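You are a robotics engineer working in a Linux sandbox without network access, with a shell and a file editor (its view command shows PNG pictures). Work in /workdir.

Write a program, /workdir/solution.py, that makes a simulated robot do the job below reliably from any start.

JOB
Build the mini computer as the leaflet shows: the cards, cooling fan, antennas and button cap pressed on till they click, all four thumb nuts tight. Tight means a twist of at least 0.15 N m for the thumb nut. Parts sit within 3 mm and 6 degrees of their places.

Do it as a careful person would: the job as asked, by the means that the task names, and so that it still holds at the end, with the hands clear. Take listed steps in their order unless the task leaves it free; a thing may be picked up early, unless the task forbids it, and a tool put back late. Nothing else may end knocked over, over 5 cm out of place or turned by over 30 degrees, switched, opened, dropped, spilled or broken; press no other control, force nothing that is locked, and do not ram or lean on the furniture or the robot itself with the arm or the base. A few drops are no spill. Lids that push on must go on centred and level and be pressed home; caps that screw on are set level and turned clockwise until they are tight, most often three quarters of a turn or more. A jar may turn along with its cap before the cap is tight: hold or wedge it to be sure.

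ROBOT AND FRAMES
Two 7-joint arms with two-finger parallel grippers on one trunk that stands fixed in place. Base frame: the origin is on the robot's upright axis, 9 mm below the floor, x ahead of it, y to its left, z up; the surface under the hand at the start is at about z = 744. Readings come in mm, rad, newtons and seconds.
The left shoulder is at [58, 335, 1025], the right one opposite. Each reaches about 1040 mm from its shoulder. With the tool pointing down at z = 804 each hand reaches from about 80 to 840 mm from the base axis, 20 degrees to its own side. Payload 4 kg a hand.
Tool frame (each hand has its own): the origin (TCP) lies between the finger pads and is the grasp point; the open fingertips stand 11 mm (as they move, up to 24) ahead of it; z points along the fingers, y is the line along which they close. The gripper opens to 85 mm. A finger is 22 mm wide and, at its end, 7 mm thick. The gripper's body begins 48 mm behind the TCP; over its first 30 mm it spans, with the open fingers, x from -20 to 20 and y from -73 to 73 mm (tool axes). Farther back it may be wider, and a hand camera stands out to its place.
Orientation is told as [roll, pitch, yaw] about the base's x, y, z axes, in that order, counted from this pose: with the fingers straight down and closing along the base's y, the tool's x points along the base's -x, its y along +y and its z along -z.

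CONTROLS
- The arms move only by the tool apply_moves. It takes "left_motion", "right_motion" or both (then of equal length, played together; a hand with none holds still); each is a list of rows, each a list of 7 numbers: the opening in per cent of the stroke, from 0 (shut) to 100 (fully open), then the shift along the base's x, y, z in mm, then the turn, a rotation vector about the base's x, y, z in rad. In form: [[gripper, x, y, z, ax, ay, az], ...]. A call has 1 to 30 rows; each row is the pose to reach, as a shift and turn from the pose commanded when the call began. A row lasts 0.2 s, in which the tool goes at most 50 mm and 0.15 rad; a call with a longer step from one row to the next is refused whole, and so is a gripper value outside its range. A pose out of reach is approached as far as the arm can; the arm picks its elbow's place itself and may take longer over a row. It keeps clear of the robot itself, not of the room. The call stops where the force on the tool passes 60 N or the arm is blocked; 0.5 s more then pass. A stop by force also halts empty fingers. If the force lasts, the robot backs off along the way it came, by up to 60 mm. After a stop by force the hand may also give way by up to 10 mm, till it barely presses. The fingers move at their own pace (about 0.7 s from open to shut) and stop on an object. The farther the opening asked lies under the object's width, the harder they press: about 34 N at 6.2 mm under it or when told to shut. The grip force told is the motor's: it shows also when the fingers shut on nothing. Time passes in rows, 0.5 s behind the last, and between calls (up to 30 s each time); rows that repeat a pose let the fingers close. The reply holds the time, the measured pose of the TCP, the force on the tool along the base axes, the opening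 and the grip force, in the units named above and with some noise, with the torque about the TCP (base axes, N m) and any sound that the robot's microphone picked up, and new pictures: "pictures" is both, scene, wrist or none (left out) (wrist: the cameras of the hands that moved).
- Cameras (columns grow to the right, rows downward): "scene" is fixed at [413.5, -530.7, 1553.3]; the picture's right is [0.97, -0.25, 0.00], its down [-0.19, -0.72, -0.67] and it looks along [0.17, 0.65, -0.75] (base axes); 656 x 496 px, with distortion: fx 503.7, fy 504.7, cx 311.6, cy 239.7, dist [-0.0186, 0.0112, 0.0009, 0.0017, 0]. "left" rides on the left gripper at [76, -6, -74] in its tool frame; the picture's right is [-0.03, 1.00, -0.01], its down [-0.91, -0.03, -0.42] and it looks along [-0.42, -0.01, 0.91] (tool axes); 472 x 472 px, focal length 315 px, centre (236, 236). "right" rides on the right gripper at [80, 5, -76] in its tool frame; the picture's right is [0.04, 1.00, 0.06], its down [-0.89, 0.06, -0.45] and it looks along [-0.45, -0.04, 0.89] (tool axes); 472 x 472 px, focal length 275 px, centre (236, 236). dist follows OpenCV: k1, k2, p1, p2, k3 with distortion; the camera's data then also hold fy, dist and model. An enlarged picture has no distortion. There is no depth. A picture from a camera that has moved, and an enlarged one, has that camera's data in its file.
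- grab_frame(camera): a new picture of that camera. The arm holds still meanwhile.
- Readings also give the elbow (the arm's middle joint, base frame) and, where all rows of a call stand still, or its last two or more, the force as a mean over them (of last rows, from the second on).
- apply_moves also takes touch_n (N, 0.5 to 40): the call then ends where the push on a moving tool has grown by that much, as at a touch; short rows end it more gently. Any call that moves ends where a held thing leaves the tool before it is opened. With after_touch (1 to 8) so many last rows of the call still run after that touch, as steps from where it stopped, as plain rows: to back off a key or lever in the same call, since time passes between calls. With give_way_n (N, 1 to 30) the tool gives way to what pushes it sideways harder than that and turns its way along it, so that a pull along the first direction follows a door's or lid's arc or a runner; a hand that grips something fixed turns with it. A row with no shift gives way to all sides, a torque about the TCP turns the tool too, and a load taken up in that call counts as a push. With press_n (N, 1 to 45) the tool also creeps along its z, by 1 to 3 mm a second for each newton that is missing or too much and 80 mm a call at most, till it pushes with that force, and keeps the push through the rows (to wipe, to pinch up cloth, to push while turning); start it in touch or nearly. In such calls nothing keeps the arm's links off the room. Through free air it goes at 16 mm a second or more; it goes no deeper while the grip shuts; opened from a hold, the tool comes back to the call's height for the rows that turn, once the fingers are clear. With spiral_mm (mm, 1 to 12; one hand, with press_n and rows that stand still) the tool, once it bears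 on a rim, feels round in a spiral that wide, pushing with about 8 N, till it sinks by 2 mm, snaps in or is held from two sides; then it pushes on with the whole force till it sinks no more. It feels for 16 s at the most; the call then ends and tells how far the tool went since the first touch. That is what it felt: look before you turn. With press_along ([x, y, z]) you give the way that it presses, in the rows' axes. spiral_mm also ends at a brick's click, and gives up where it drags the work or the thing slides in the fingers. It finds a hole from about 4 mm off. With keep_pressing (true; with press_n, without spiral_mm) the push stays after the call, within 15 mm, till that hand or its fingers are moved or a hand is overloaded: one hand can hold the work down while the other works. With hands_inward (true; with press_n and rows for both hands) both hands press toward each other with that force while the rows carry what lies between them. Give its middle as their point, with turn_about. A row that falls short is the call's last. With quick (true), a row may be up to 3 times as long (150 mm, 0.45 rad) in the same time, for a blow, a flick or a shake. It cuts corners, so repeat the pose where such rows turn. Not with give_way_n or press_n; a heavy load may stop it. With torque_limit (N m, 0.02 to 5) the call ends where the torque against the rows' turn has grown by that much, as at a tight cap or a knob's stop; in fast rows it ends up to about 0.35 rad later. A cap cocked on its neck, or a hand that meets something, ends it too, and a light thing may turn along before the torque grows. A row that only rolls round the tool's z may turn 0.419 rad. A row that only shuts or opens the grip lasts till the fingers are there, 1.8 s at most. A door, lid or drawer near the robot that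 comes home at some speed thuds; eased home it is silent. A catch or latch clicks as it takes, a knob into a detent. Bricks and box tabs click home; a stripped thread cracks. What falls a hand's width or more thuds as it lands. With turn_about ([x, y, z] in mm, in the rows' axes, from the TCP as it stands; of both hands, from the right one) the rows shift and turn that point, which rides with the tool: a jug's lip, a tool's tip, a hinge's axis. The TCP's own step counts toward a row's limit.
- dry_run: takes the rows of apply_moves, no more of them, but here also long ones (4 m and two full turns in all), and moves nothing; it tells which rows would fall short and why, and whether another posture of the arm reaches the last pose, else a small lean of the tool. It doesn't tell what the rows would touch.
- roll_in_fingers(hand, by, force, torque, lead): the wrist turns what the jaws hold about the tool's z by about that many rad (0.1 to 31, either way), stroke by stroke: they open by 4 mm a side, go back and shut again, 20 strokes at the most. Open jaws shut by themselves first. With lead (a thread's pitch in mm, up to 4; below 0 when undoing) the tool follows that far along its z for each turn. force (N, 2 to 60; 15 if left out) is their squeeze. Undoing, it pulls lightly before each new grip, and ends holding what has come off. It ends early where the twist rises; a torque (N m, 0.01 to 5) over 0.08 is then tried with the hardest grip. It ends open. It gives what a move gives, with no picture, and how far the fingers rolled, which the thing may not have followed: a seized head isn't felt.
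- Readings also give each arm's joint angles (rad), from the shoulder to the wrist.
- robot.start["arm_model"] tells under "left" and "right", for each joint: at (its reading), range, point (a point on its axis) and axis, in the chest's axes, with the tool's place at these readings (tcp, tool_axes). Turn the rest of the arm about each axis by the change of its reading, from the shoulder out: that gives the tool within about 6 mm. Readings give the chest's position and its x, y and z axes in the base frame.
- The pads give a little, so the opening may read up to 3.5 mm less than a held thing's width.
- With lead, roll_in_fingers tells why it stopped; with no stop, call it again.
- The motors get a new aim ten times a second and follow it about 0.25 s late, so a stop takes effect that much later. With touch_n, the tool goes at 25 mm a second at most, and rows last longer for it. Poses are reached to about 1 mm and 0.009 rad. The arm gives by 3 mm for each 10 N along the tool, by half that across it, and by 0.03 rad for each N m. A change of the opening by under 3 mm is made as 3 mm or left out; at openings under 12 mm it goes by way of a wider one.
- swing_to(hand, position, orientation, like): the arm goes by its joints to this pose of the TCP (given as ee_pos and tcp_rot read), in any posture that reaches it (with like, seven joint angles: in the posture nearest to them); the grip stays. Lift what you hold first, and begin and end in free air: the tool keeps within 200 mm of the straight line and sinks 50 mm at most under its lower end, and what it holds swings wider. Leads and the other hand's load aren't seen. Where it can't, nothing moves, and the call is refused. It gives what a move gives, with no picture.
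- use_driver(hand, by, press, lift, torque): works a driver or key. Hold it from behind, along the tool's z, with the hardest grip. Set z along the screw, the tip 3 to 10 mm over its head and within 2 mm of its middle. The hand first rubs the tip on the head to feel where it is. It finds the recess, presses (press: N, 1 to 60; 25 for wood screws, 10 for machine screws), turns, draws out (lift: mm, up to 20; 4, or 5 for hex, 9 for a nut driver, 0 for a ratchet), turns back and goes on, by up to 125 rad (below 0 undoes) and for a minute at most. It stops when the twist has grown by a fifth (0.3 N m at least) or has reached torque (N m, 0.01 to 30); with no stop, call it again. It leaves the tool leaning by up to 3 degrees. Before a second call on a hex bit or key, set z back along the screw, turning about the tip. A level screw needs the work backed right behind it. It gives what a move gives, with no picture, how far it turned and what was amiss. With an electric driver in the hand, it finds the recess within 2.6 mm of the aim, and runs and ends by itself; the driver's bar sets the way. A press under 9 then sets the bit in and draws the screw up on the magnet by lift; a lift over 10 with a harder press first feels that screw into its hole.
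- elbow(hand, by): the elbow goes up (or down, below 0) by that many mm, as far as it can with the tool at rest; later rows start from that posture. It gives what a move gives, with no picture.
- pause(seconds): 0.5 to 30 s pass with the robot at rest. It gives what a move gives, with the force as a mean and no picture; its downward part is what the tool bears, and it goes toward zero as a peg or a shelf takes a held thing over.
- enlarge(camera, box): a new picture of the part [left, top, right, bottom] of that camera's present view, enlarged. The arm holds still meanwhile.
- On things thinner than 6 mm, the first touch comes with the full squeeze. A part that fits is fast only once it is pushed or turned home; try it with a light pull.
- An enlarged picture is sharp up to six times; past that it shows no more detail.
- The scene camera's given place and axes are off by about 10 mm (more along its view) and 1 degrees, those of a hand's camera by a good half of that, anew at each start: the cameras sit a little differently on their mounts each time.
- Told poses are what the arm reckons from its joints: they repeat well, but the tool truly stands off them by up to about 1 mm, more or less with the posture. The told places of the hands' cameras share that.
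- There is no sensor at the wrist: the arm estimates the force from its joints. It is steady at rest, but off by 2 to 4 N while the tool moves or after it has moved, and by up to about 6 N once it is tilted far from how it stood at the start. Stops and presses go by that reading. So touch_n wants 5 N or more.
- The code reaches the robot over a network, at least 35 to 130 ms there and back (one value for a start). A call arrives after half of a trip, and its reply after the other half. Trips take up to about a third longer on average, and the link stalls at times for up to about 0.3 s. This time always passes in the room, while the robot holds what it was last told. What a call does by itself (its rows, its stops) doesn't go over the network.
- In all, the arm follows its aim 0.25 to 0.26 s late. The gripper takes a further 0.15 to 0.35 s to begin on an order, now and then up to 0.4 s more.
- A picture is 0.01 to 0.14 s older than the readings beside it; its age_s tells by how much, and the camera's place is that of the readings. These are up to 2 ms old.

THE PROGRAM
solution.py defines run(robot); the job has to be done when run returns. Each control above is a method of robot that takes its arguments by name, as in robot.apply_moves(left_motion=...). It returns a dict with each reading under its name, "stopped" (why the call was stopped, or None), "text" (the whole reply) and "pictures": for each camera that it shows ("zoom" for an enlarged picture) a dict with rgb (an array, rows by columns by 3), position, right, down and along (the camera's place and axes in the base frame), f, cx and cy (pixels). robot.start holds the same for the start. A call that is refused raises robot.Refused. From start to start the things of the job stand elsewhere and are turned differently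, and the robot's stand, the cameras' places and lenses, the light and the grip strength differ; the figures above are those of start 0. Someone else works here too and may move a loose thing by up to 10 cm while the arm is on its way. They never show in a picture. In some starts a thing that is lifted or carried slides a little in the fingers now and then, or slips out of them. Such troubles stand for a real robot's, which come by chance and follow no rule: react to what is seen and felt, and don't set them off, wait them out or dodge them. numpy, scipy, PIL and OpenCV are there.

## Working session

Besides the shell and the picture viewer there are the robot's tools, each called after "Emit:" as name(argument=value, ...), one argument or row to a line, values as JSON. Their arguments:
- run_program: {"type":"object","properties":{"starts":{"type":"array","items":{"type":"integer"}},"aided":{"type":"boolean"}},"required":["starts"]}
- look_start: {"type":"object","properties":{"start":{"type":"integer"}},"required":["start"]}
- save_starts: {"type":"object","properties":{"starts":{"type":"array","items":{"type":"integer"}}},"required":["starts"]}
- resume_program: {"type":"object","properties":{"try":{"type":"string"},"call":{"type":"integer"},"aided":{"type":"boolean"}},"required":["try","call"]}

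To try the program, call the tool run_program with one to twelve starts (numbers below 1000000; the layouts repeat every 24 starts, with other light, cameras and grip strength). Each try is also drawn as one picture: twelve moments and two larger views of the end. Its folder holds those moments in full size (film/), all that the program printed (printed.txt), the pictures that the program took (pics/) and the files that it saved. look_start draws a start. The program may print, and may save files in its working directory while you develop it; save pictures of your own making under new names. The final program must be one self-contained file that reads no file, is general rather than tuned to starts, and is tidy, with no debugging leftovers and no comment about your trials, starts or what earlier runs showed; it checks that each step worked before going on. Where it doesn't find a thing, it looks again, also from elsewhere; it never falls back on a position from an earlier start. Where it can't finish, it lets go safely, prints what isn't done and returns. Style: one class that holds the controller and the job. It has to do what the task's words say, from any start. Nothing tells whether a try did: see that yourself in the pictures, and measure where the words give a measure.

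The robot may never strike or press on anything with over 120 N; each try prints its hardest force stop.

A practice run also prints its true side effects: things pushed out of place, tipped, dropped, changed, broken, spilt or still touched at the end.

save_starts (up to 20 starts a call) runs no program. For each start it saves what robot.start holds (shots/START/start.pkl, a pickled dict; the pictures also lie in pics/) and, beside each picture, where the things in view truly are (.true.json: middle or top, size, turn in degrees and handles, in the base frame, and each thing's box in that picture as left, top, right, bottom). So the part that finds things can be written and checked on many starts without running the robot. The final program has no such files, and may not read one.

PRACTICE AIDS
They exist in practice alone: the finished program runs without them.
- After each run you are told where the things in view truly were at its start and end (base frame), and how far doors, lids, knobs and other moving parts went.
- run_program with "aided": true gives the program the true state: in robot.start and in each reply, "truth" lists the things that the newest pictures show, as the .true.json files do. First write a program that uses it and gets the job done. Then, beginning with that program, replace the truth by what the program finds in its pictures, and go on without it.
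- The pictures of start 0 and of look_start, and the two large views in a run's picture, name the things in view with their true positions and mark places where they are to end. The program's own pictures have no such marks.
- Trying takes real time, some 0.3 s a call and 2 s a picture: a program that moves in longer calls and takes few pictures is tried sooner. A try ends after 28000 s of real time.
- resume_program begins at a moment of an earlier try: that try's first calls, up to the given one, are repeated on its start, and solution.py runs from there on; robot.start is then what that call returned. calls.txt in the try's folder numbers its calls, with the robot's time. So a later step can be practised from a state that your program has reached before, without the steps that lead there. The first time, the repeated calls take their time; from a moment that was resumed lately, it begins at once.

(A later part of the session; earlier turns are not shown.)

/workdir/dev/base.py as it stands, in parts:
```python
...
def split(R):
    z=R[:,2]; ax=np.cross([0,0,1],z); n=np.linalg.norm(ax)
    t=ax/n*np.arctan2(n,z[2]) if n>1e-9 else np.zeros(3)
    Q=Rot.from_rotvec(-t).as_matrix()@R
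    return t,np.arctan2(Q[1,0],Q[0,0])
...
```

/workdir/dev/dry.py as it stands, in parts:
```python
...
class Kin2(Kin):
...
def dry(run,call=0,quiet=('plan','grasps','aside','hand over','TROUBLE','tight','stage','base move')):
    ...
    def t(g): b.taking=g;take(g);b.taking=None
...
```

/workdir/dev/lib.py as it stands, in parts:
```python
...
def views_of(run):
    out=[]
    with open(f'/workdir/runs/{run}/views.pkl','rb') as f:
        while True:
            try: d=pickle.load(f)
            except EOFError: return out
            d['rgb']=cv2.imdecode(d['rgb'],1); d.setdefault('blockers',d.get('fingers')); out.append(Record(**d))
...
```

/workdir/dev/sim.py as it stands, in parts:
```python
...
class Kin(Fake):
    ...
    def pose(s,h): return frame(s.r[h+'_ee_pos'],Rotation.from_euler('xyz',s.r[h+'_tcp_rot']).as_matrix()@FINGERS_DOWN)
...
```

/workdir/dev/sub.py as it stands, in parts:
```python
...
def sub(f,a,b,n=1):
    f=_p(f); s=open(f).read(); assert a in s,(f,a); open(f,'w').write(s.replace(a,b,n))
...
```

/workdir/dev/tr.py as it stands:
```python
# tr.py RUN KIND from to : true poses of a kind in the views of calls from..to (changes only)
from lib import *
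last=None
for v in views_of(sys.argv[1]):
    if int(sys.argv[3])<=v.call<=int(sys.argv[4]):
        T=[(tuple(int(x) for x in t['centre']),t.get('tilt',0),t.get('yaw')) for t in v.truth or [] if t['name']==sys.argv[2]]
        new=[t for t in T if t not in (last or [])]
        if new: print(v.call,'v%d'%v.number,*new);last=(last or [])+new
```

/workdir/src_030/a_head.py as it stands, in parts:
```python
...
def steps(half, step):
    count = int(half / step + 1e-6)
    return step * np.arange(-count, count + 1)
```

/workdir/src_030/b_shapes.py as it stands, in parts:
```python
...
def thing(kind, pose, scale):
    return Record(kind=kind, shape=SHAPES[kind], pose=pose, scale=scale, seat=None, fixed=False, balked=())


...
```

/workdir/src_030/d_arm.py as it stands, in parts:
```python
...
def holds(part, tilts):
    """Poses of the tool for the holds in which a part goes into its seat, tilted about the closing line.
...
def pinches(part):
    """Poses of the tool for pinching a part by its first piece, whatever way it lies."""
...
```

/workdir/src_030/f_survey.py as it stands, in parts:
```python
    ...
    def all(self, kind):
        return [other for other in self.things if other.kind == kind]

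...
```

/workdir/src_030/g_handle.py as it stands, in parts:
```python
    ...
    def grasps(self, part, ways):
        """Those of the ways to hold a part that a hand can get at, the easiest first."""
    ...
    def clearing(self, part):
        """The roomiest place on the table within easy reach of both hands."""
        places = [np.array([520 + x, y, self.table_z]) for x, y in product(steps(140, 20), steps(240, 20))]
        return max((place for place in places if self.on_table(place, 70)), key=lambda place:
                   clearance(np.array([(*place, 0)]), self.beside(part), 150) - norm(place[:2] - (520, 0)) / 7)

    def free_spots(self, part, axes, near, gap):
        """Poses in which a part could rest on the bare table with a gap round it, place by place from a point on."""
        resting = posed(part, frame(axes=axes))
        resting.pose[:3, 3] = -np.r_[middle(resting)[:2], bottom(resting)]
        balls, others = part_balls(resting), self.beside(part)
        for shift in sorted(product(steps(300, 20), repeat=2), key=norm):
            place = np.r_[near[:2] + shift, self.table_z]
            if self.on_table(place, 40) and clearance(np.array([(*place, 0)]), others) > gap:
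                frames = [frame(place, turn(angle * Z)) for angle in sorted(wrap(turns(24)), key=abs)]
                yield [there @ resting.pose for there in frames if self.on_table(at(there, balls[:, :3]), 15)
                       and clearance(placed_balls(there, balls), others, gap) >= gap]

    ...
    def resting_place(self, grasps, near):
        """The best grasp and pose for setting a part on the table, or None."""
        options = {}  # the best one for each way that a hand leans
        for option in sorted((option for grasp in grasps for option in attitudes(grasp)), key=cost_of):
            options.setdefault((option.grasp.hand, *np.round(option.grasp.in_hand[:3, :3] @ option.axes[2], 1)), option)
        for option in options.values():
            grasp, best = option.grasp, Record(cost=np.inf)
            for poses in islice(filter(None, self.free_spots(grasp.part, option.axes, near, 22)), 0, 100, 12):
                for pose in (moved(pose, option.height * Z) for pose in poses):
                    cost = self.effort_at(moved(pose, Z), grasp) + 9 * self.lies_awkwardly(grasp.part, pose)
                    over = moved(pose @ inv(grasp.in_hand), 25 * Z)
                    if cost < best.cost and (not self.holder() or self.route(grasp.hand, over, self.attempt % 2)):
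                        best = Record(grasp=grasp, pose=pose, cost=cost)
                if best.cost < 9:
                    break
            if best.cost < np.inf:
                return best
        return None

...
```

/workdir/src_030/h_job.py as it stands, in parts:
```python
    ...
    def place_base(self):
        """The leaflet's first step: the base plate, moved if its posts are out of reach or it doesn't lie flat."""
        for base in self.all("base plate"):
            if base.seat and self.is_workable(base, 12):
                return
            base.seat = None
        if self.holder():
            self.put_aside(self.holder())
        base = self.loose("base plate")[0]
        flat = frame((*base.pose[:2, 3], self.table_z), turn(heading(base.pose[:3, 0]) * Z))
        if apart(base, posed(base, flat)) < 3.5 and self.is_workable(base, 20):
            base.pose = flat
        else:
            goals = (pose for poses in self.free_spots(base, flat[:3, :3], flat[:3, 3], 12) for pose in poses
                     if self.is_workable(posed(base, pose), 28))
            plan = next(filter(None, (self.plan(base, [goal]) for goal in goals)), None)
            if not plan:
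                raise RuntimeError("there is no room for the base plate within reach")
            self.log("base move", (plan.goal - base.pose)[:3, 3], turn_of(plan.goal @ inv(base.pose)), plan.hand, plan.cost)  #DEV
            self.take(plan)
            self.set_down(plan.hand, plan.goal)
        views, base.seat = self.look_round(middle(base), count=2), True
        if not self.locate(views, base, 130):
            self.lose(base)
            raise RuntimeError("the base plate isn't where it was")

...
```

```bash
cd /workdir/dev; cat > e.py <<'E'
from sub import *
f='g_handle.py'
sub(f,'''    def free_spots(self, part, axes, near, gap):''','''    def free_spots(self, part, axes, near, gap, pitch):''')
sub(f,'''product(steps(300, 20), repeat=2), key=norm)''','''product(steps(300, pitch), repeat=2), key=norm)''')
sub(f,'''islice(filter(None, self.free_spots(grasp.part, option.axes, near, 22)), 0, 100, 12):''','''islice(filter(None, self.free_spots(grasp.part, option.axes, near, 22, 50)), self.attempt // 2, 50):''')
sub('h_job.py','''flat[:3, 3], 12) for pose''','''flat[:3, 3], 12, 20) for pose''')
E
python3 e.py; cat > t_cap.py <<'E'
from dry import *
for run,call in (('033_start273',788),('033_start282',790),('033_start286',790)):
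    calls=sorted(int(f.split('_')[1][:-4]) for f in os.listdir(f'/workdir/runs/{run}') if f.startswith('state_'))
    c=max(k for k in calls if k<=call)
    b=dry(run,c)
    V=[v for v in views_of(run) if v.call>=call and any(t[0]=='button cap' for t in v.things)]
    old=b.things;b.things=[thing(*t) for t in V[0].things];b.lost=[]
    part=b.all('button cap')[0];print(run,part.pose[:3,2:].round(2).T)
    t0=time.time()
    gs=b.grasps(part,[*holds(part,steps(1.2,.15)),*pinches(part)]);t1=time.time()
    r=b.resting_place(gs,b.clearing(part));print(r and (r.pose[:3,2:].round(2).T,r.grasp.width,r.grasp.hand),t1-t0,time.time()-t1)
E
cat lib.py | head -20; timeout 500 python3 -u t_cap.py 2>&1 | head -90 | cut -c1-250; cat t3.py
```

```text
import os
os.environ['OPENBLAS_NUM_THREADS']='1'
import sys,glob,pickle,json,time
sys.path.insert(0,'/workdir/dev')
from mont import montage
_f='/tmp/all_%d.py'%os.getpid(); open(_f,'w').write(''.join(open(f).read() for f in sorted(glob.glob('/workdir/src/[a-y]_*.py')))); exec(compile(open(_f).read(),_f,'exec'))
np.set_printoptions(precision=3,suppress=True,linewidth=200)
def save(f,rgb): cv2.imwrite(f,np.ascontiguousarray(rgb[:,:,::-1]) if rgb.ndim==3 else rgb)
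def draw(view,parts,others=(),gam=.7,k=1,text=''):
    im=(255*(view.rgb/255)**gam).astype(np.uint8); im=cv2.resize(im,None,fx=k,fy=k,interpolation=cv2.INTER_CUBIC if k>=1 else cv2.INTER_AREA)
    for p in parts:
        e=edge_offsets(view,p,.8,[o for o in others if o is not p]); u=(project(view,e.points)[0]+.5)*k-.5
        ok=((abs(e.offsets)<.31+.7*e.pixel[:,None])&(e.weights>.12)).any(1)
        for a,o in zip(u,ok): cv2.circle(im,(int(a[0]*16),int(a[1]*16)),10,(0,255,255) if o else (255,0,255),-1,cv2.LINE_AA,4)
    cv2.putText(im,text,(2,14),0,.5,(255,255,0),1)
    return im
def views_of(run):
    out=[]
    with open(f'/workdir/runs/{run}/views.pkl','rb') as f:
        while True:
033_start273 [[  0.49   0.87   0.  ]
 [457.25 135.14 747.36]]
(array([[  0.  ,   0.  ,   1.  ],
       [560.  ,  90.  , 739.13]]), np.float64(17.079617043046156), 'left') 1.3465094566345215 0.64402174949646
033_start282 [[  -0.5     0.87    0.  ]
 [ 482.8  -164.85  734.99]]
(array([[   0.  ,    0.  ,    1.  ],
       [ 580.  , -110.  ,  726.42]]), np.float64(17.13438883771114), 'right') 1.3591794967651367 0.65213942527771
033_start286 [[ -0.8   -0.59   0.  ]
 [384.43   3.27 734.49]]
(array([[   0.  ,    0.  ,    1.  ],
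       [ 430.  , -100.  ,  726.17]]), np.float64(16.832128411640262), 'left') 1.1545789241790771 0.583916425704956
# fallen flat parts in many attitudes: can the planner get them to the seat? (kinematic)
from dry import *
from multiprocessing import Pool
lib.search=lambda v,p,*a,**k:p
def work(a):
    run,kind,seed=a;rng=np.random.default_rng(seed)
    f=[l for l in open(f'/workdir/runs/{run}/log.txt') if '===== '+kind in l][0];call=int(f[1:].split()[0])
    b=dry(run,call,());b.done=0;out=[];b.log=lambda *a:out.append(a[0][:4]+(':'+str(a[1])[:30] if a[0]=='TROUBLE' else f'{a[2]}' if a[0]=='plan' else '')) if a[0] in('aside','hand over','TROUBLE','rake','plan') else 0
    p=[t for t in b.all(kind) if not t.seat][0];step=[s for s in LEAFLET if s.kind==kind][0];b.lost=[]
    b.things=[t for t in b.things if t is p or t.kind!=kind]
    while 1:
        ax=turn(rng.uniform(0,7)*Z)@turn((PI if kind=='processor' else rng.choice([PI/2,-PI/2,PI/2,-PI/2,PI/2 if kind in ("antenna",*ENDS_ALIKE) else PI]))*Y);p.pose=frame((rng.uniform(420,800),rng.uniform(-450,400),0),ax)
        p.pose[2,3]=b.table_z-part_balls(p)[:,2].min()
        if b.on_table(p.pose[:3,3],40) and clearance(part_balls(p),b.beside(p))>3:break
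    pos=p.pose[:3,3].round();t0=time.time();ok=0
    b.lose=lambda p:0
    for i in range(4):
        try: b.fetch(step);ok=1;break
        except RuntimeError as e: b.log('TROUBLE',e);b.recover()
    return f'{"ok" if ok else "FAIL"} {run[9:]} {kind[:4]} {seed} {pos[:2]} {time.time()-t0:.0f}s '+' '.join(out)
J=[(f'025_start{s}',k,100*s+i) for s in (0,2,11,13) for k in sys.argv[1].split(',') for i in range(3,int(sys.argv[2]))]
for s in Pool(2).imap(work,J): print(s)
```

```bash
cd /workdir/dev; grep -n "free_spots" ../src/*.py | cut -c1-200; timeout 560 python3 -u t3.py 'button cap,antenna' 8 2>&1 | cut -c1-170 | head -50
```

```text
../src/g_handle.py:48:    def free_spots(self, part, axes, near, gap, pitch):
../src/g_handle.py:72:            for poses in islice(filter(None, self.free_spots(grasp.part, option.axes, near, 22, 50)), self.attempt // 2, 50):
../src/h_job.py:228:            goals = (pose for poses in self.free_spots(base, flat[:3, :3], flat[:3, 3], 12, 20) for pose in poses
ok 0 butt 3 [585. -43.] 3s plan0 asid plan2
ok 0 butt 4 [563. 232.] 6s plan0 asid plan0 asid plan2
ok 0 butt 5 [ 616. -207.] 3s plan0 asid plan2
ok 0 butt 6 [ 560. -132.] 3s plan0 asid plan2
ok 0 butt 7 [ 715. -259.] 5s plan0 asid plan0 asid plan2
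ok 0 ante 3 [585. -43.] 3s plan0 asid plan2
ok 0 ante 4 [627. 317.] 2s plan0 asid plan2
ok 0 ante 5 [ 616. -207.] 2s plan0 asid plan2
ok 0 ante 6 [ 560. -132.] 3s plan0 asid plan2
ok 0 ante 7 [ 598. -192.] 2s plan0 asid plan2
ok 2 butt 203 [ 453. -254.] 8s plan0 asid plan0 asid plan2
ok 2 butt 204 [ 497. -400.] 7s plan0 asid plan0 asid plan2
ok 2 butt 205 [788. 313.] 2s plan0 asid plan2
ok 2 butt 206 [ 799. -176.] 2s plan0 asid plan2
ok 2 butt 207 [756.  39.] 5s plan0 asid plan0 asid plan2
ok 2 ante 203 [ 453. -254.] 2s plan0 asid plan2
ok 2 ante 204 [ 497. -400.] 2s plan0 asid plan2
ok 2 ante 205 [788. 313.] 2s plan0 asid plan2
ok 2 ante 206 [ 799. -176.] 2s plan0 asid plan2
ok 2 ante 207 [756.  39.] 5s plan0 asid plan0 asid plan2
ok 11 butt 1103 [ 619. -392.] 2s plan0 asid plan2
ok 11 butt 1104 [669. 182.] 5s plan0 asid plan0 asid plan2
ok 11 butt 1105 [580. -17.] 3s plan0 asid plan2
ok 11 butt 1106 [ 489. -115.] 7s plan0 asid plan0 asid plan2
ok 11 butt 1107 [686. 260.] 5s plan0 asid plan0 asid plan2
ok 11 ante 1103 [ 619. -392.] 2s plan0 asid plan2
ok 11 ante 1104 [669. 182.] 4s plan0 asid plan0 asid plan2
ok 11 ante 1105 [557. 237.] 2s plan0 asid plan2
ok 11 ante 1106 [ 489. -115.] 2s plan0 asid plan2
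ok 11 ante 1107 [686. 260.] 4s plan0 asid plan0 asid plan2
ok 13 butt 1303 [ 454. -218.] 5s plan0 asid plan0 asid plan2
ok 13 butt 1304 [773. 169.] 6s plan0 asid plan0 asid plan2
ok 13 butt 1305 [ 523. -259.] 7s plan0 asid plan0 asid plan2
ok 13 butt 1306 [629. 126.] 7s plan0 asid plan0 asid plan2
ok 13 butt 1307 [585. 103.] 2s plan0 asid plan2
ok 13 ante 1303 [ 454. -218.] 7s plan0 asid plan0 asid plan2
ok 13 ante 1304 [773. 169.] 4s plan0 asid plan0 asid plan2
ok 13 ante 1305 [ 523. -259.] 7s plan0 asid plan0 asid plan2
ok 13 ante 1306 [629. 126.] 4s plan0 asid plan2
ok 13 ante 1307 [585. 103.] 3s plan0 asid plan2
```

```bash
cd /workdir; grep -n "DROP antenna" runs/033_start271/log.txt | head; grep -A45 "DROP antenna" runs/033_start271/log.txt | cut -c1-220 | head -60
```

```text
391:[791 v226] DROP antenna [ 676.8 -151.9  933.9]
[791 v226] DROP antenna [ 676.8 -151.9  933.9]
[792 v226] apply_moves heard: thud
[793 v226] TROUBLE dropped
[793 v226] ===== again
[800 v229] work tray [ 0.13 -0.25] 0.01 0.59 1.0 480
[800 v229] antenna [([714.0, -127.0, 753.0], 83, (0.32), (0.52)), ([759.0, -42.0, 761.0], 97, (0.32), (0.42)), ([699.0, -134.0, 788.0], 29, (0.14), (0.42)), ([730.0, -114.0, 780.0], 47, (0.14), (0.42))]
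[807 v232] antenna [([715.0, -130.0, 752.0], 83, (0.49), (0.78)), ([717.0, -133.0, 758.0], 85, (0.36), (0.51)), ([717.0, -133.0, 758.0], 86, (0.37), (0.5)), ([740.0, -122.0, 756.0], 89, (0.33), (0.52))]
[807 v232] plan right 2 0.28 [ 776.72 -248.76  751.61] -3.14 [ 0.   -0.15  0.  ] 8.64
[811 v234] look antenna [ 0.36 -0.35  0.3 ] 0.0 0.67 0.96 0.09 0.96 0.96
[816 v234] gripped 8.8 8.64 81.8 [-0.05 -0.57  0.03]
[818 v235] hold antenna [-0.9   0.   -0.62] -0.0 1.0 w 8.8
[818 v235] lookout 0.16 [0. 0. 0.]
[821 v236] hold antenna [-0.15 -0.    0.2 ] -0.0 1.0 w 8.8
[822 v237] doubt 0.19
[822 v237] work top plate [-0.93  0.04] -0.01 0.55 0.99 323
[825 v237] touch [-0.03  0.6   2.2 ] [-2.6, -1.1, 7.1]
[826 v237] press 22 [437.1 167.5 867.4] [-2.1, -1.8, 21.1]
[827 v237] apply_moves heard: snap
[827 v237] press 35 [436.9 167.2 866.2] [-2.9, -1.4, 33.9]
[830 v237] ===== antenna
[830 v237] grasps 0
[830 v237] rake left [ 714.78 -130.07  760.82] [-81.42 -14.16   0.55] 2.52 [-0.35 -0.49  0.  ]
[834 v237] apply_moves stopped in row 12 (left hand): TOUCH
[834 v237] fingertips [ 0.72 -0.85  4.59] [0.1, -0.8, 1.0]
[837 v237] TROUBLE neither hand can take the antenna
[838 v237] ===== again
[846 v240] work tray [4.86 4.34] 4.61 0.11 0.37 484
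[846 v240] work tray [-17.8    0.38] 4.73 0.38 1.0 484
[846 v240] antenna [([711.0, -43.0, 759.0], 92, (0.41), (0.62)), ([675.0, -144.0, 758.0], 95, (0.25), (0.42)), ([677.0, -146.0, 755.0], 81, (0.23), (0.35)), ([678.0, -145.0, 763.0], 80, (0.21), (0.3))]
[852 v243] antenna [([705.0, -44.0, 758.0], 92, (0.33), (0.46)), ([715.0, -41.0, 757.0], 86, (0.31), (0.4)), ([709.0, -66.0, 766.0], 116, (0.12), (0.28)), ([722.0, -31.0, 764.0], 105, (0.1), (0.25))]
[858 v246] antenna [([693.0, -136.0, 759.0], 84, (0.38), (0.54)), ([693.0, -135.0, 759.0], 83, (0.36), (0.56)), ([669.0, -153.0, 762.0], 87, (0.16), (0.39)), ([670.0, -152.0, 762.0], 86, (0.16), (0.38))]
[864 v249] antenna [([693.0, -136.0, 759.0], 81, (0.2), (0.48)), ([686.0, -129.0, 761.0], 71, (0.17), (0.35)), ([716.0, -123.0, 762.0], 86, (0.16), (0.36)), ([718.0, -98.0, 788.0], 134, (0.11), (0.28))]
[870 v252] antenna [([716.0, -121.0, 756.0], 92, (0.32), (0.51)), ([722.0, -81.0, 763.0], 78, (0.29), (0.4)), ([728.0, -116.0, 759.0], 86, (0.25), (0.34)), ([716.0, -122.0, 761.0], 81, (0.17), (0.35))]
[887 v260] antenna [([501.0, 143.0, 807.0], 90, (0.38), (0.58)), ([504.0, 146.0, 803.0], 75, (0.38), (0.49)), ([918.0, -473.0, 753.0], 84, (0.36), (0.45)), ([499.0, 304.0, 804.0], 85, (0.33), (0.48))]
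[895 v263] antenna [([497.0, 141.0, 807.0], 89, (0.45), (0.51)), ([512.0, 151.0, 808.0], 91, (0.43), (0.53)), ([512.0, 151.0, 807.0], 89, (0.43), (0.52)), ([505.0, 146.0, 807.0], 91, (0.44), (0.5))]
[903 v266] antenna [([950.0, -478.0, 751.0], 95, (0.28), (0.27))]
[911 v269] antenna [([507.0, 297.0, 808.0], 87, (0.45), (0.47)), ([507.0, 297.0, 807.0], 90, (0.46), (0.44)), ([517.0, 282.0, 808.0], 88, (0.47), (0.41)), ([510.0, 294.0, 808.0], 85, (0.44), (0.38))]
[918 v272] antenna [([656.0, -467.0, 750.0], 95, (0.32), (0.27)), ([603.0, -465.0, 750.0], 94, (0.28), (0.27)), ([621.0, -466.0, 750.0], 94, (0.28), (0.27)), ([631.0, -474.0, 782.0], 170, (0.15), (0.16))]
[918 v272] TROUBLE the antenna can't be found
[919 v272] ===== again
[936 v280] antenna [([520.0, 156.0, 807.0], 89, (0.45), (0.65)), ([523.0, 158.0, 807.0], 89, (0.4), (0.58)), ([484.0, 132.0, 806.0], 87, (0.41), (0.56)), ([704.0, -472.0, 747.0], 91, (0.33), (0.48))]
[943 v283] antenna [([523.0, 164.0, 795.0], 54, (0.48), (0.51)), ([512.0, 150.0, 808.0], 89, (0.47), (0.52)), ([516.0, 154.0, 806.0], 93, (0.41), (0.5)), ([503.0, 146.0, 806.0], 65, (0.43), (0.49))]
[949 v286] antenna [([507.0, 147.0, 808.0], 90, (0.42), (0.53)), ([493.0, 139.0, 807.0], 92, (0.4), (0.48)), ([493.0, 139.0, 807.0], 92, (0.4), (0.45)), ([504.0, 146.0, 806.0], 88, (0.39), (0.44))]
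[957 v289] antenna [([702.0, -469.0, 750.0], 94, (0.27), (0.26)), ([690.0, -452.0, 782.0], 32, (0.1), (0.17))]
[964 v292] antenna [([524.0, 269.0, 801.0], 107, (0.45), (0.49)), ([521.0, 279.0, 809.0], 43, (0.45), (0.4)), ([534.0, 260.0, 810.0], 70, (0.48), (0.37)), ([497.0, 304.0, 790.0], 132, (0.4), (0.41))]
[972 v295] antenna [([499.0, -460.0, 753.0], 96, (0.25), (0.27)), ([503.0, -500.0, 763.0], 114, (0.12), (0.27)), ([504.0, -499.0, 779.0], 35, (0.07), (0.18))]
```

```bash
cd /workdir/dev; python3 show.py 033_start271 230,231,232,238,239,244,245,246,248 3 2>&1 | tail -3; python3 tr.py 033_start271 antenna 790 900 | head -12 | cut -c1-200; cat ../src/f_survey.py
```

```text
    # ------------------------------------------------------------ finding the things

    def picture_from(self, hand, eye, point, height=430):
        self.travel(hand, self.aimed(hand, np.r_[point[:2], self.table_z], np.r_[eye[:2], self.table_z + height], 0))
        return self.picture(hand)

    def overview(self):
        """Pictures of the whole table from high up.  The wall's side comes last, once the wall has been found."""
        views = [self.picture_from("right", eye, point) for eye, point in (
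            ((490, -130), (470, -90)), ((690, -110), (790, -80)), ((690, -380), (770, -430)), ((500, -420), (480, -470)))]
        views += [self.picture_from("left", eye, point) for eye, point in (
            ((490, 130), (470, 110)), ((690, 120), (790, 110)))]
        if not self.table:
            self.find_room(views)
        for x, ahead in ((690, 90), (500, -20)):
            y = min(spot(self.table, (0, 600, 0))[1] - 210, 500)
            views.append(self.picture_from("left", (x, y), (x + ahead, y + 40)))
        y = np.clip(spot(self.table, (-300, 600, 0))[1] - 170, 330, 560)
        self.rest["left"] = tool_pose((470 - 0.21 * y, y, 1040), PI + (y - 330) / 460)
        for view in views:
            view.blockers, view.cache = view.blockers + self.all("leaflet"), {}
        return views

    def find_room(self, views):
        """The table, the walls at its back and left, and the leaflet's stand."""
        table = thing("table", frame((640, 0, self.table_z)), 1.0)
        self.table = search(views, table, 440, 20, 0.6, axes=np.diag([0.35, 1, 1]))
        leaflet = thing("leaflet", self.table.pose @ frame((200, 0, 0), turn(-PI / 3 * Y)), 1.0)
        self.things += [thing("walls", self.table.pose, 1.0), search(views, leaflet, 400, 16, 0.3)]

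    def calibrate(self, views):
        """Finds the three plates and looks at them from all round, to learn the cameras' errors and the table's height."""
        self.take_stock(PLATES, views, lambda part: merit(part) + max(merit(sighting(view, part)) for view in views))
        plates = [part for part in self.things if part.kind in PLATES]
        if len(plates) < 2:
            raise RuntimeError("the plates can't be found")
        for hand, side in HANDS.items():
            point = min((plate.pose[:3, 3] for plate in plates), key=lambda p: norm(p[:2] - (500, 200 * side)))
            for number, yaw in enumerate((-1.9, -1.9, -0.7, -0.7, 0.7, 0.7, 1.9, 1.9)):
                for angle in PI * number + 0.9 * (number // 2) + np.array([0, 0.7, -0.7, 1.4, -1.4]):
                    eye = point + turn(angle * Z) @ (150, 0, 220 + 90 * (number % 3 == 0))
                    tool = self.aimed(hand, point, eye, yaw)
                    if tool[2, 3] > self.table_z + 125 and self.is_lookout(hand, tool):
                        self.travel(hand, tool)
                        views.append(self.picture(hand, point, 110))
                        break
        for _ in range(3):
            agreeing = adjust(views, plates, self.correction)
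        self.table_z, self.scale = plates[0].pose[2, 3], plates[0].scale
        self.things = [other for other in self.things if other.kind not in PLATES]
        self.log("calibration", agreeing, adjust.info, len(views), [(c[:3, 3], 1000 * turn_of(c)) for c in self.correction.values()], self.table_z, self.scale * 100)  #DEV
        if agreeing < max(5 - self.attempt, 3):
            raise RuntimeError("the pictures of the plates don't agree")

    def size_up_leaflet(self, views):
        views, leaflet = [posed(view, view.pose, blockers=view.blockers[:1], cache={}) for view in views], self.all("leaflet")[0]
        pose = moved(leaflet.pose, (self.table_z + 4 - leaflet.pose[2, 3]) * Z)
        seen = max((fit(views, search(views, posed(leaflet, pose, scale=1 + more), 30, 5, 0.05), (5, 5, 1, 0, 0, .02), 4)
                    for more in steps(0.05, 0.01)), key=merit)
        self.log("leaflet", (seen.pose - leaflet.pose)[:3, 3], seen.scale, seen.score, seen.quality)  #DEV
        leaflet.pose, leaflet.scale = seen.pose, seen.scale

    def take_stock(self, kinds, views, rating=merit):
        """Notes the standing things of some kinds.  Where they look alike, the best match gets the place."""
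        found = [part for kind in kinds for part in self.find(kind, views)]
        self.log("stock", *[f"{p.kind[:4]} {rating(p):.2f}" for p in sorted(found, key=rating, reverse=True)[:sum(STOCK[k] for k in kinds) + 3]])  #DEV
        for part in sorted(found, key=rating, reverse=True):
            if self.missing(part.kind) and self.is_free(part, []) and rating(part) > 0.05:
                self.things.append(part)

    def missing(self, kind):
        return STOCK[kind] - len(self.all(kind))

    def is_lookout(self, hand, tool):
        return self.reaches(hand, tool) and self.room(hand, tool, self.balls(hand)) > 30 and self.route(hand, tool)

    def ground(self, point):
        """The height of what a thing at that point would stand on: the tray, or else the table."""
        trays = [tray for tray in self.all("tray") if distances(tray, [(*point[:2], self.table_z + 4)]) < 0]
        return self.table_z + TRAY_HEIGHT * self.scale * bool(trays)

    def all(self, kind):
        return [other for other in self.things if other.kind == kind]

    def standing(self, kind, point, yaw=0.0):
        z = self.ground(point) if kind != "tray" else self.table_z
        z += (z - self.table_z) * (kind == "processor")  # on the tray it has a stand as high as the tray is thick
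        return thing(kind, frame((*point[:2], z), turn(yaw * Z)), self.scale)

    def find(self, kind, views):
        """What may be standing things of a kind: in the tray's holders if it is kept there, else anywhere on the table."""
        step = float(np.clip(norm(SHAPES[kind].high[:2]) / 11, 2.5, 10))
        swing, peaks, found = PI / FOLDS.get(kind, np.inf), [], []
        if kind in ON_TRAY and self.all("tray"):
            reach, places = 3 * step, [at(pose, np.multiply((x, y, 0), self.scale)) for x, y, *_ in TRAY_HOLDERS
                                       for pose in likenesses("tray", self.all("tray")[0].pose)]
        else:
            reach, places = 24 * step, tiles(self.table, 40 * step)
        for place in places:
            peaks += matches(views, self.standing(kind, place), reach, step, swing, count=3)
        for peak in sorted(peaks, key=lambda peak: -peak.score)[:60]:
            if len(found) < 2 * STOCK[kind] + 4 and peak.score > 0.1 and self.is_free(peak, found):
                ways = [self.standing(kind, peak.pose[:3, 3], heading(peak.pose[:3, 0]) + angle)
                        for angle in turns(4)[:4 // FOLDS.get(kind, 4)]]
                ways = [search(views, way, 2.5 * step, step / 2, min(swing, 2 * step / radius(way)), self.things) for way in ways]
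                found.append(max((fit(views, way, (3, 3, 0, 0, 0, 0.05 * (swing > 0)), 3, self.things) for way in ways), key=merit))
                found[-1].score *= plainness(views, found[-1], self.things)
        return found

    def find_fallen(self, kind, views, places, reach, tilts):
        """Unknown things of a kind near the places, on whatever face and on whatever they lie, the likeliest first."""
        model, views = thing(kind, np.eye(4), self.scale), [without(view, self.things) for view in views]
        step, peaks = float(np.clip(radius(model) / 9, 3, 10)), []
        most = 0.2 if kind in PLATES else PI / 2 if kind in ENDS_ALIKE else PI
        for place, tilt, view in product(places, [tilt for tilt in tilts if -most < tilt <= most], views):
            part = posed(model, frame(axes=turn(tilt * Y)))
            part.pose = moved(part.pose, (*place[:2], self.table_z + 8 + np.ptp(corners(part)[:, 2]) / 2) - middle(part))
            if in_picture(view, project(view, middle(part))[0], -30):
                swing = PI / (2 if tilt % PI else FOLDS.get(kind, np.inf))
                peaks += [at_best_depth([view, *(v for v in views if v is not view)], peak, np.arange(-12, 85, step))
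                          for peak in matches([view], part, reach, step, swing, count=3) if peak.score > 0.15]
        found = []
        for peak in sorted(peaks, key=lambda peak: -peak.score):
            near = [apart(peak, part.peak) for part in found if norm(middle(peak) - middle(part.peak)) < 40]
            if len(found) < 14 and len(near) < max(12 / len(places), 2) and min(near, default=np.inf) > 2 * step \
                    and self.support(peak, 8):
                part = fit_freely(views, peak, step, 0.5 * (kind not in PLATES), self.things)
                part.pose = overturned(part) if is_overturned(views, part, self.things) else righted(part)
                found.append(posed(part, part.pose, peak=peak, score=part.score * self.support(part, min(reach / 7, 8))))
        found = sorted((part for part in found if part.score), key=merit, reverse=True)
        self.log(kind, [(middle(p).round().tolist(), round(slant(p) * 57.3), round(p.score, 2), round(p.quality, 2)) for p in found[:4]])  #DEV
        return found

    def support(self, part, error):
        """How well a part could lie at its pose: 0 if it floats or is buried, 1 if it can't even topple."""
        points = np.r_[[middle(part)], part_balls(part)[:, :3]]
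        gaps = np.min([points[:, 2] - self.table_z, *(distances(other, points) for other in self.things)], 0)
        if abs(gaps.min()) > error or hidden(Record(pose=frame(points[0] + 500 * Z)), points[:1] + error / 2 * Z, self.things):
            return 0.0
        feet = (points - points[0])[gaps < max(gaps.min(), 0) + error]
        return 1.0 if (feet @ (turn(np.outer(turns(12), Z)) @ X).T).max(0).min() > -error else 0.6

    def on_table(self, points, margin):
        return (abs(at(inv(self.table.pose), points)[..., :2]) < self.table.shape.high[:2] - margin).all()

    def is_free(self, part, more):
        """Whether the part's place is on the table and not taken by something else."""
        foot = part.pose[:3, 3]
        column = np.array([(*foot[:2], self.table_z + z, 0) for z in (1, 10, 20)])
        others = [other for other in [*self.things, *more] if other.kind != "tray"]
        return self.on_table(foot, 10) and clearance(column, others) > 5

    def beside(self, part):
        return [other for other in self.things if other is not part]

    def lose(self, part):
        self.things = self.beside(part)
        self.lost.append(part)

    def look_round(self, point, half=None, count=3):
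        """Pictures from several sides: of the table round a point, or close-ups that show `half` mm round it."""
        hand = min(HANDS, key=lambda hand: norm(point - self.shoulder[hand]) + 200 * bool(self.held[hand]))
        views, heights = [], (point[2] + 200, point[2] + 280) if half else (self.table_z + 340, self.table_z + 420)
        if not self.held[hand]:
            self.grip(hand, WIDE_OPEN)
        for height, angle in product(heights, (1.6, -1.6, 0, PI, 0.8, -0.8, 2.4, -2.4)):
            eye = point * (1, 1, 0) + turn((heading(self.shoulder[hand] - point) + angle) * Z) @ (115, 0, height)
            tool = self.aimed(hand, point, eye, 0)
            is_new = all(norm((self.imagined(hand, tool).pose - view.pose)[:2, 3]) > 60 for view in views)
            if len(views) < count and is_new and self.is_lookout(hand, tool):
                self.travel(hand, tool)
                views.append(self.picture(hand, point if half else None, half))
        if not views:
            raise RuntimeError("no camera gets a view of the place")
        return views

    def locate(self, views, carrier, reach):
        """Measures where the tray or a plate of the computer is, with all on it; tells whether it is within that reach."""
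        def rides(part):
            return part.seat if carrier.seat else not part.seat and self.ground(middle(part)) > self.table_z

        for far, step, swing in ((0, 1.5, 0), (12, 3, 0.1), (130, 8, 0.7)):
            if far <= reach:
                found = search(views, carrier, far, step, swing, self.beside(carrier))
                others = [posed(other, found.pose @ inv(carrier.pose) @ other.pose) if rides(other) else other
                          for other in self.beside(carrier)]
                seen = fit(views, found, (3, 3, 0, 0, 0, .03), 2.5, others)
                self.log("work", carrier.kind, (seen.pose - carrier.pose)[:2, 3], turn_of(seen.pose @ inv(carrier.pose))[2] * 57.3, seen.score, seen.quality, len(seen.edge.found))  #DEV
                if seen.quality > 0.5 and (apart(seen, carrier) < 2.5 or seen.quality > 0.65 and found.score > 0.2):
                    change = seen.pose @ inv(carrier.pose)
                    for part in list(filter(rides, self.things)):
                        part.pose = change @ part.pose
                    return True
        return False

    def review(self, views):
        """Notes what has shifted and which loose things are gone, as far as the pictures show them well."""
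        for carrier in self.all("tray") + [part for part in self.things if part.seat and part.kind in PLATES][-1:]:
            if min(doubt(view, carrier, self.beside(carrier), corners(carrier)) for view in views) < 0.8:
                self.locate(views, carrier, 130)
        for part in [part for part in self.things if part.kind in HOLDS and not part.seat]:
            others = self.beside(part)
            showing = [view for view in views if in_picture(view, project(view, corners(part))[0], 10).all()
                       and hidden(view, corners(part), [*view.blockers, *others]).mean() < 0.6]
            if len(showing) > 1 and fit(showing, part, (2, 2, 0, 0, 0, .03), 3, others).quality < 0.3:
                self.log("gone", part.kind, middle(part))  #DEV
                self.lose(part)

    def hunt(self, kind, views, area):
        """Looks closely at whatever in an area may be a missing thing of that kind, until one of them is."""
        reach = 16 * np.clip(radius(thing(kind, None, self.scale)) / 9, 3, 10)
        places, tried, found = tiles(area, 1.9 * reach), [], []
        for guess in self.find_fallen(kind, views, places, reach, steps(PI, PI if kind == "processor" else PI / 2)):
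            if len(tried) < 3 + self.attempt and all(norm(middle(guess) - place) > 20 for place in tried) \
                    and not any(merit(part) > 0.35 for part in found):
                tried.append(middle(guess))
                close = self.look_round(middle(guess), radius(guess) + 30)
                found += self.find_fallen(kind, close, tried[-1:], 25, steps(PI, PI / 8))
        self.things += sorted((part for part in found if merit(part) > 0.23), key=merit)[-1:]

    def loose(self, kind):
        """The parts of a kind that are still to be built in, after a search for what has been moved or has slipped."""
        while self.lost:
            part = self.lost.pop(0)
            if self.missing(part.kind):
                point = np.r_[middle(part)[:2], self.table_z]
                views = self.look_round(point)
                self.review(views)
                self.hunt(part.kind, views, thing("surroundings", frame(point), 1.0))
        if all(part.seat for part in self.all(kind)):
            self.hunt(kind, self.overview(), self.table)
        parts = [part for part in self.all(kind) if not part.seat]
        if not parts:
            raise RuntimeError(f"the {kind} can't be found")
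        return parts

    def survey(self):
        if self.table and self.things[2:] and getattr(self, "resumed", 0): return  #DEV
        self.things, self.table = [], None
        views = self.overview()
        self.calibrate(list(views))
        self.size_up_leaflet(views)
        for kinds in (PLATES, ["tray"], ["heat sink"], ["cooling fan"], ["memory stick"]):
            self.take_stock(kinds, views)
        for tray in self.all("tray"):  # the memory sticks tell its two ends apart
            if sum(at(inv(tray.pose), middle(part))[0] for part in self.all("memory stick")) > 0:
                tray.pose = moved(tray.pose, twist=PI * Z)
        for kinds in (["network card"], ["storage card"], ["processor"], ["spacer", "antenna"], ["thumb nut"], ["button cap"]):
            self.take_stock(kinds, views)
```

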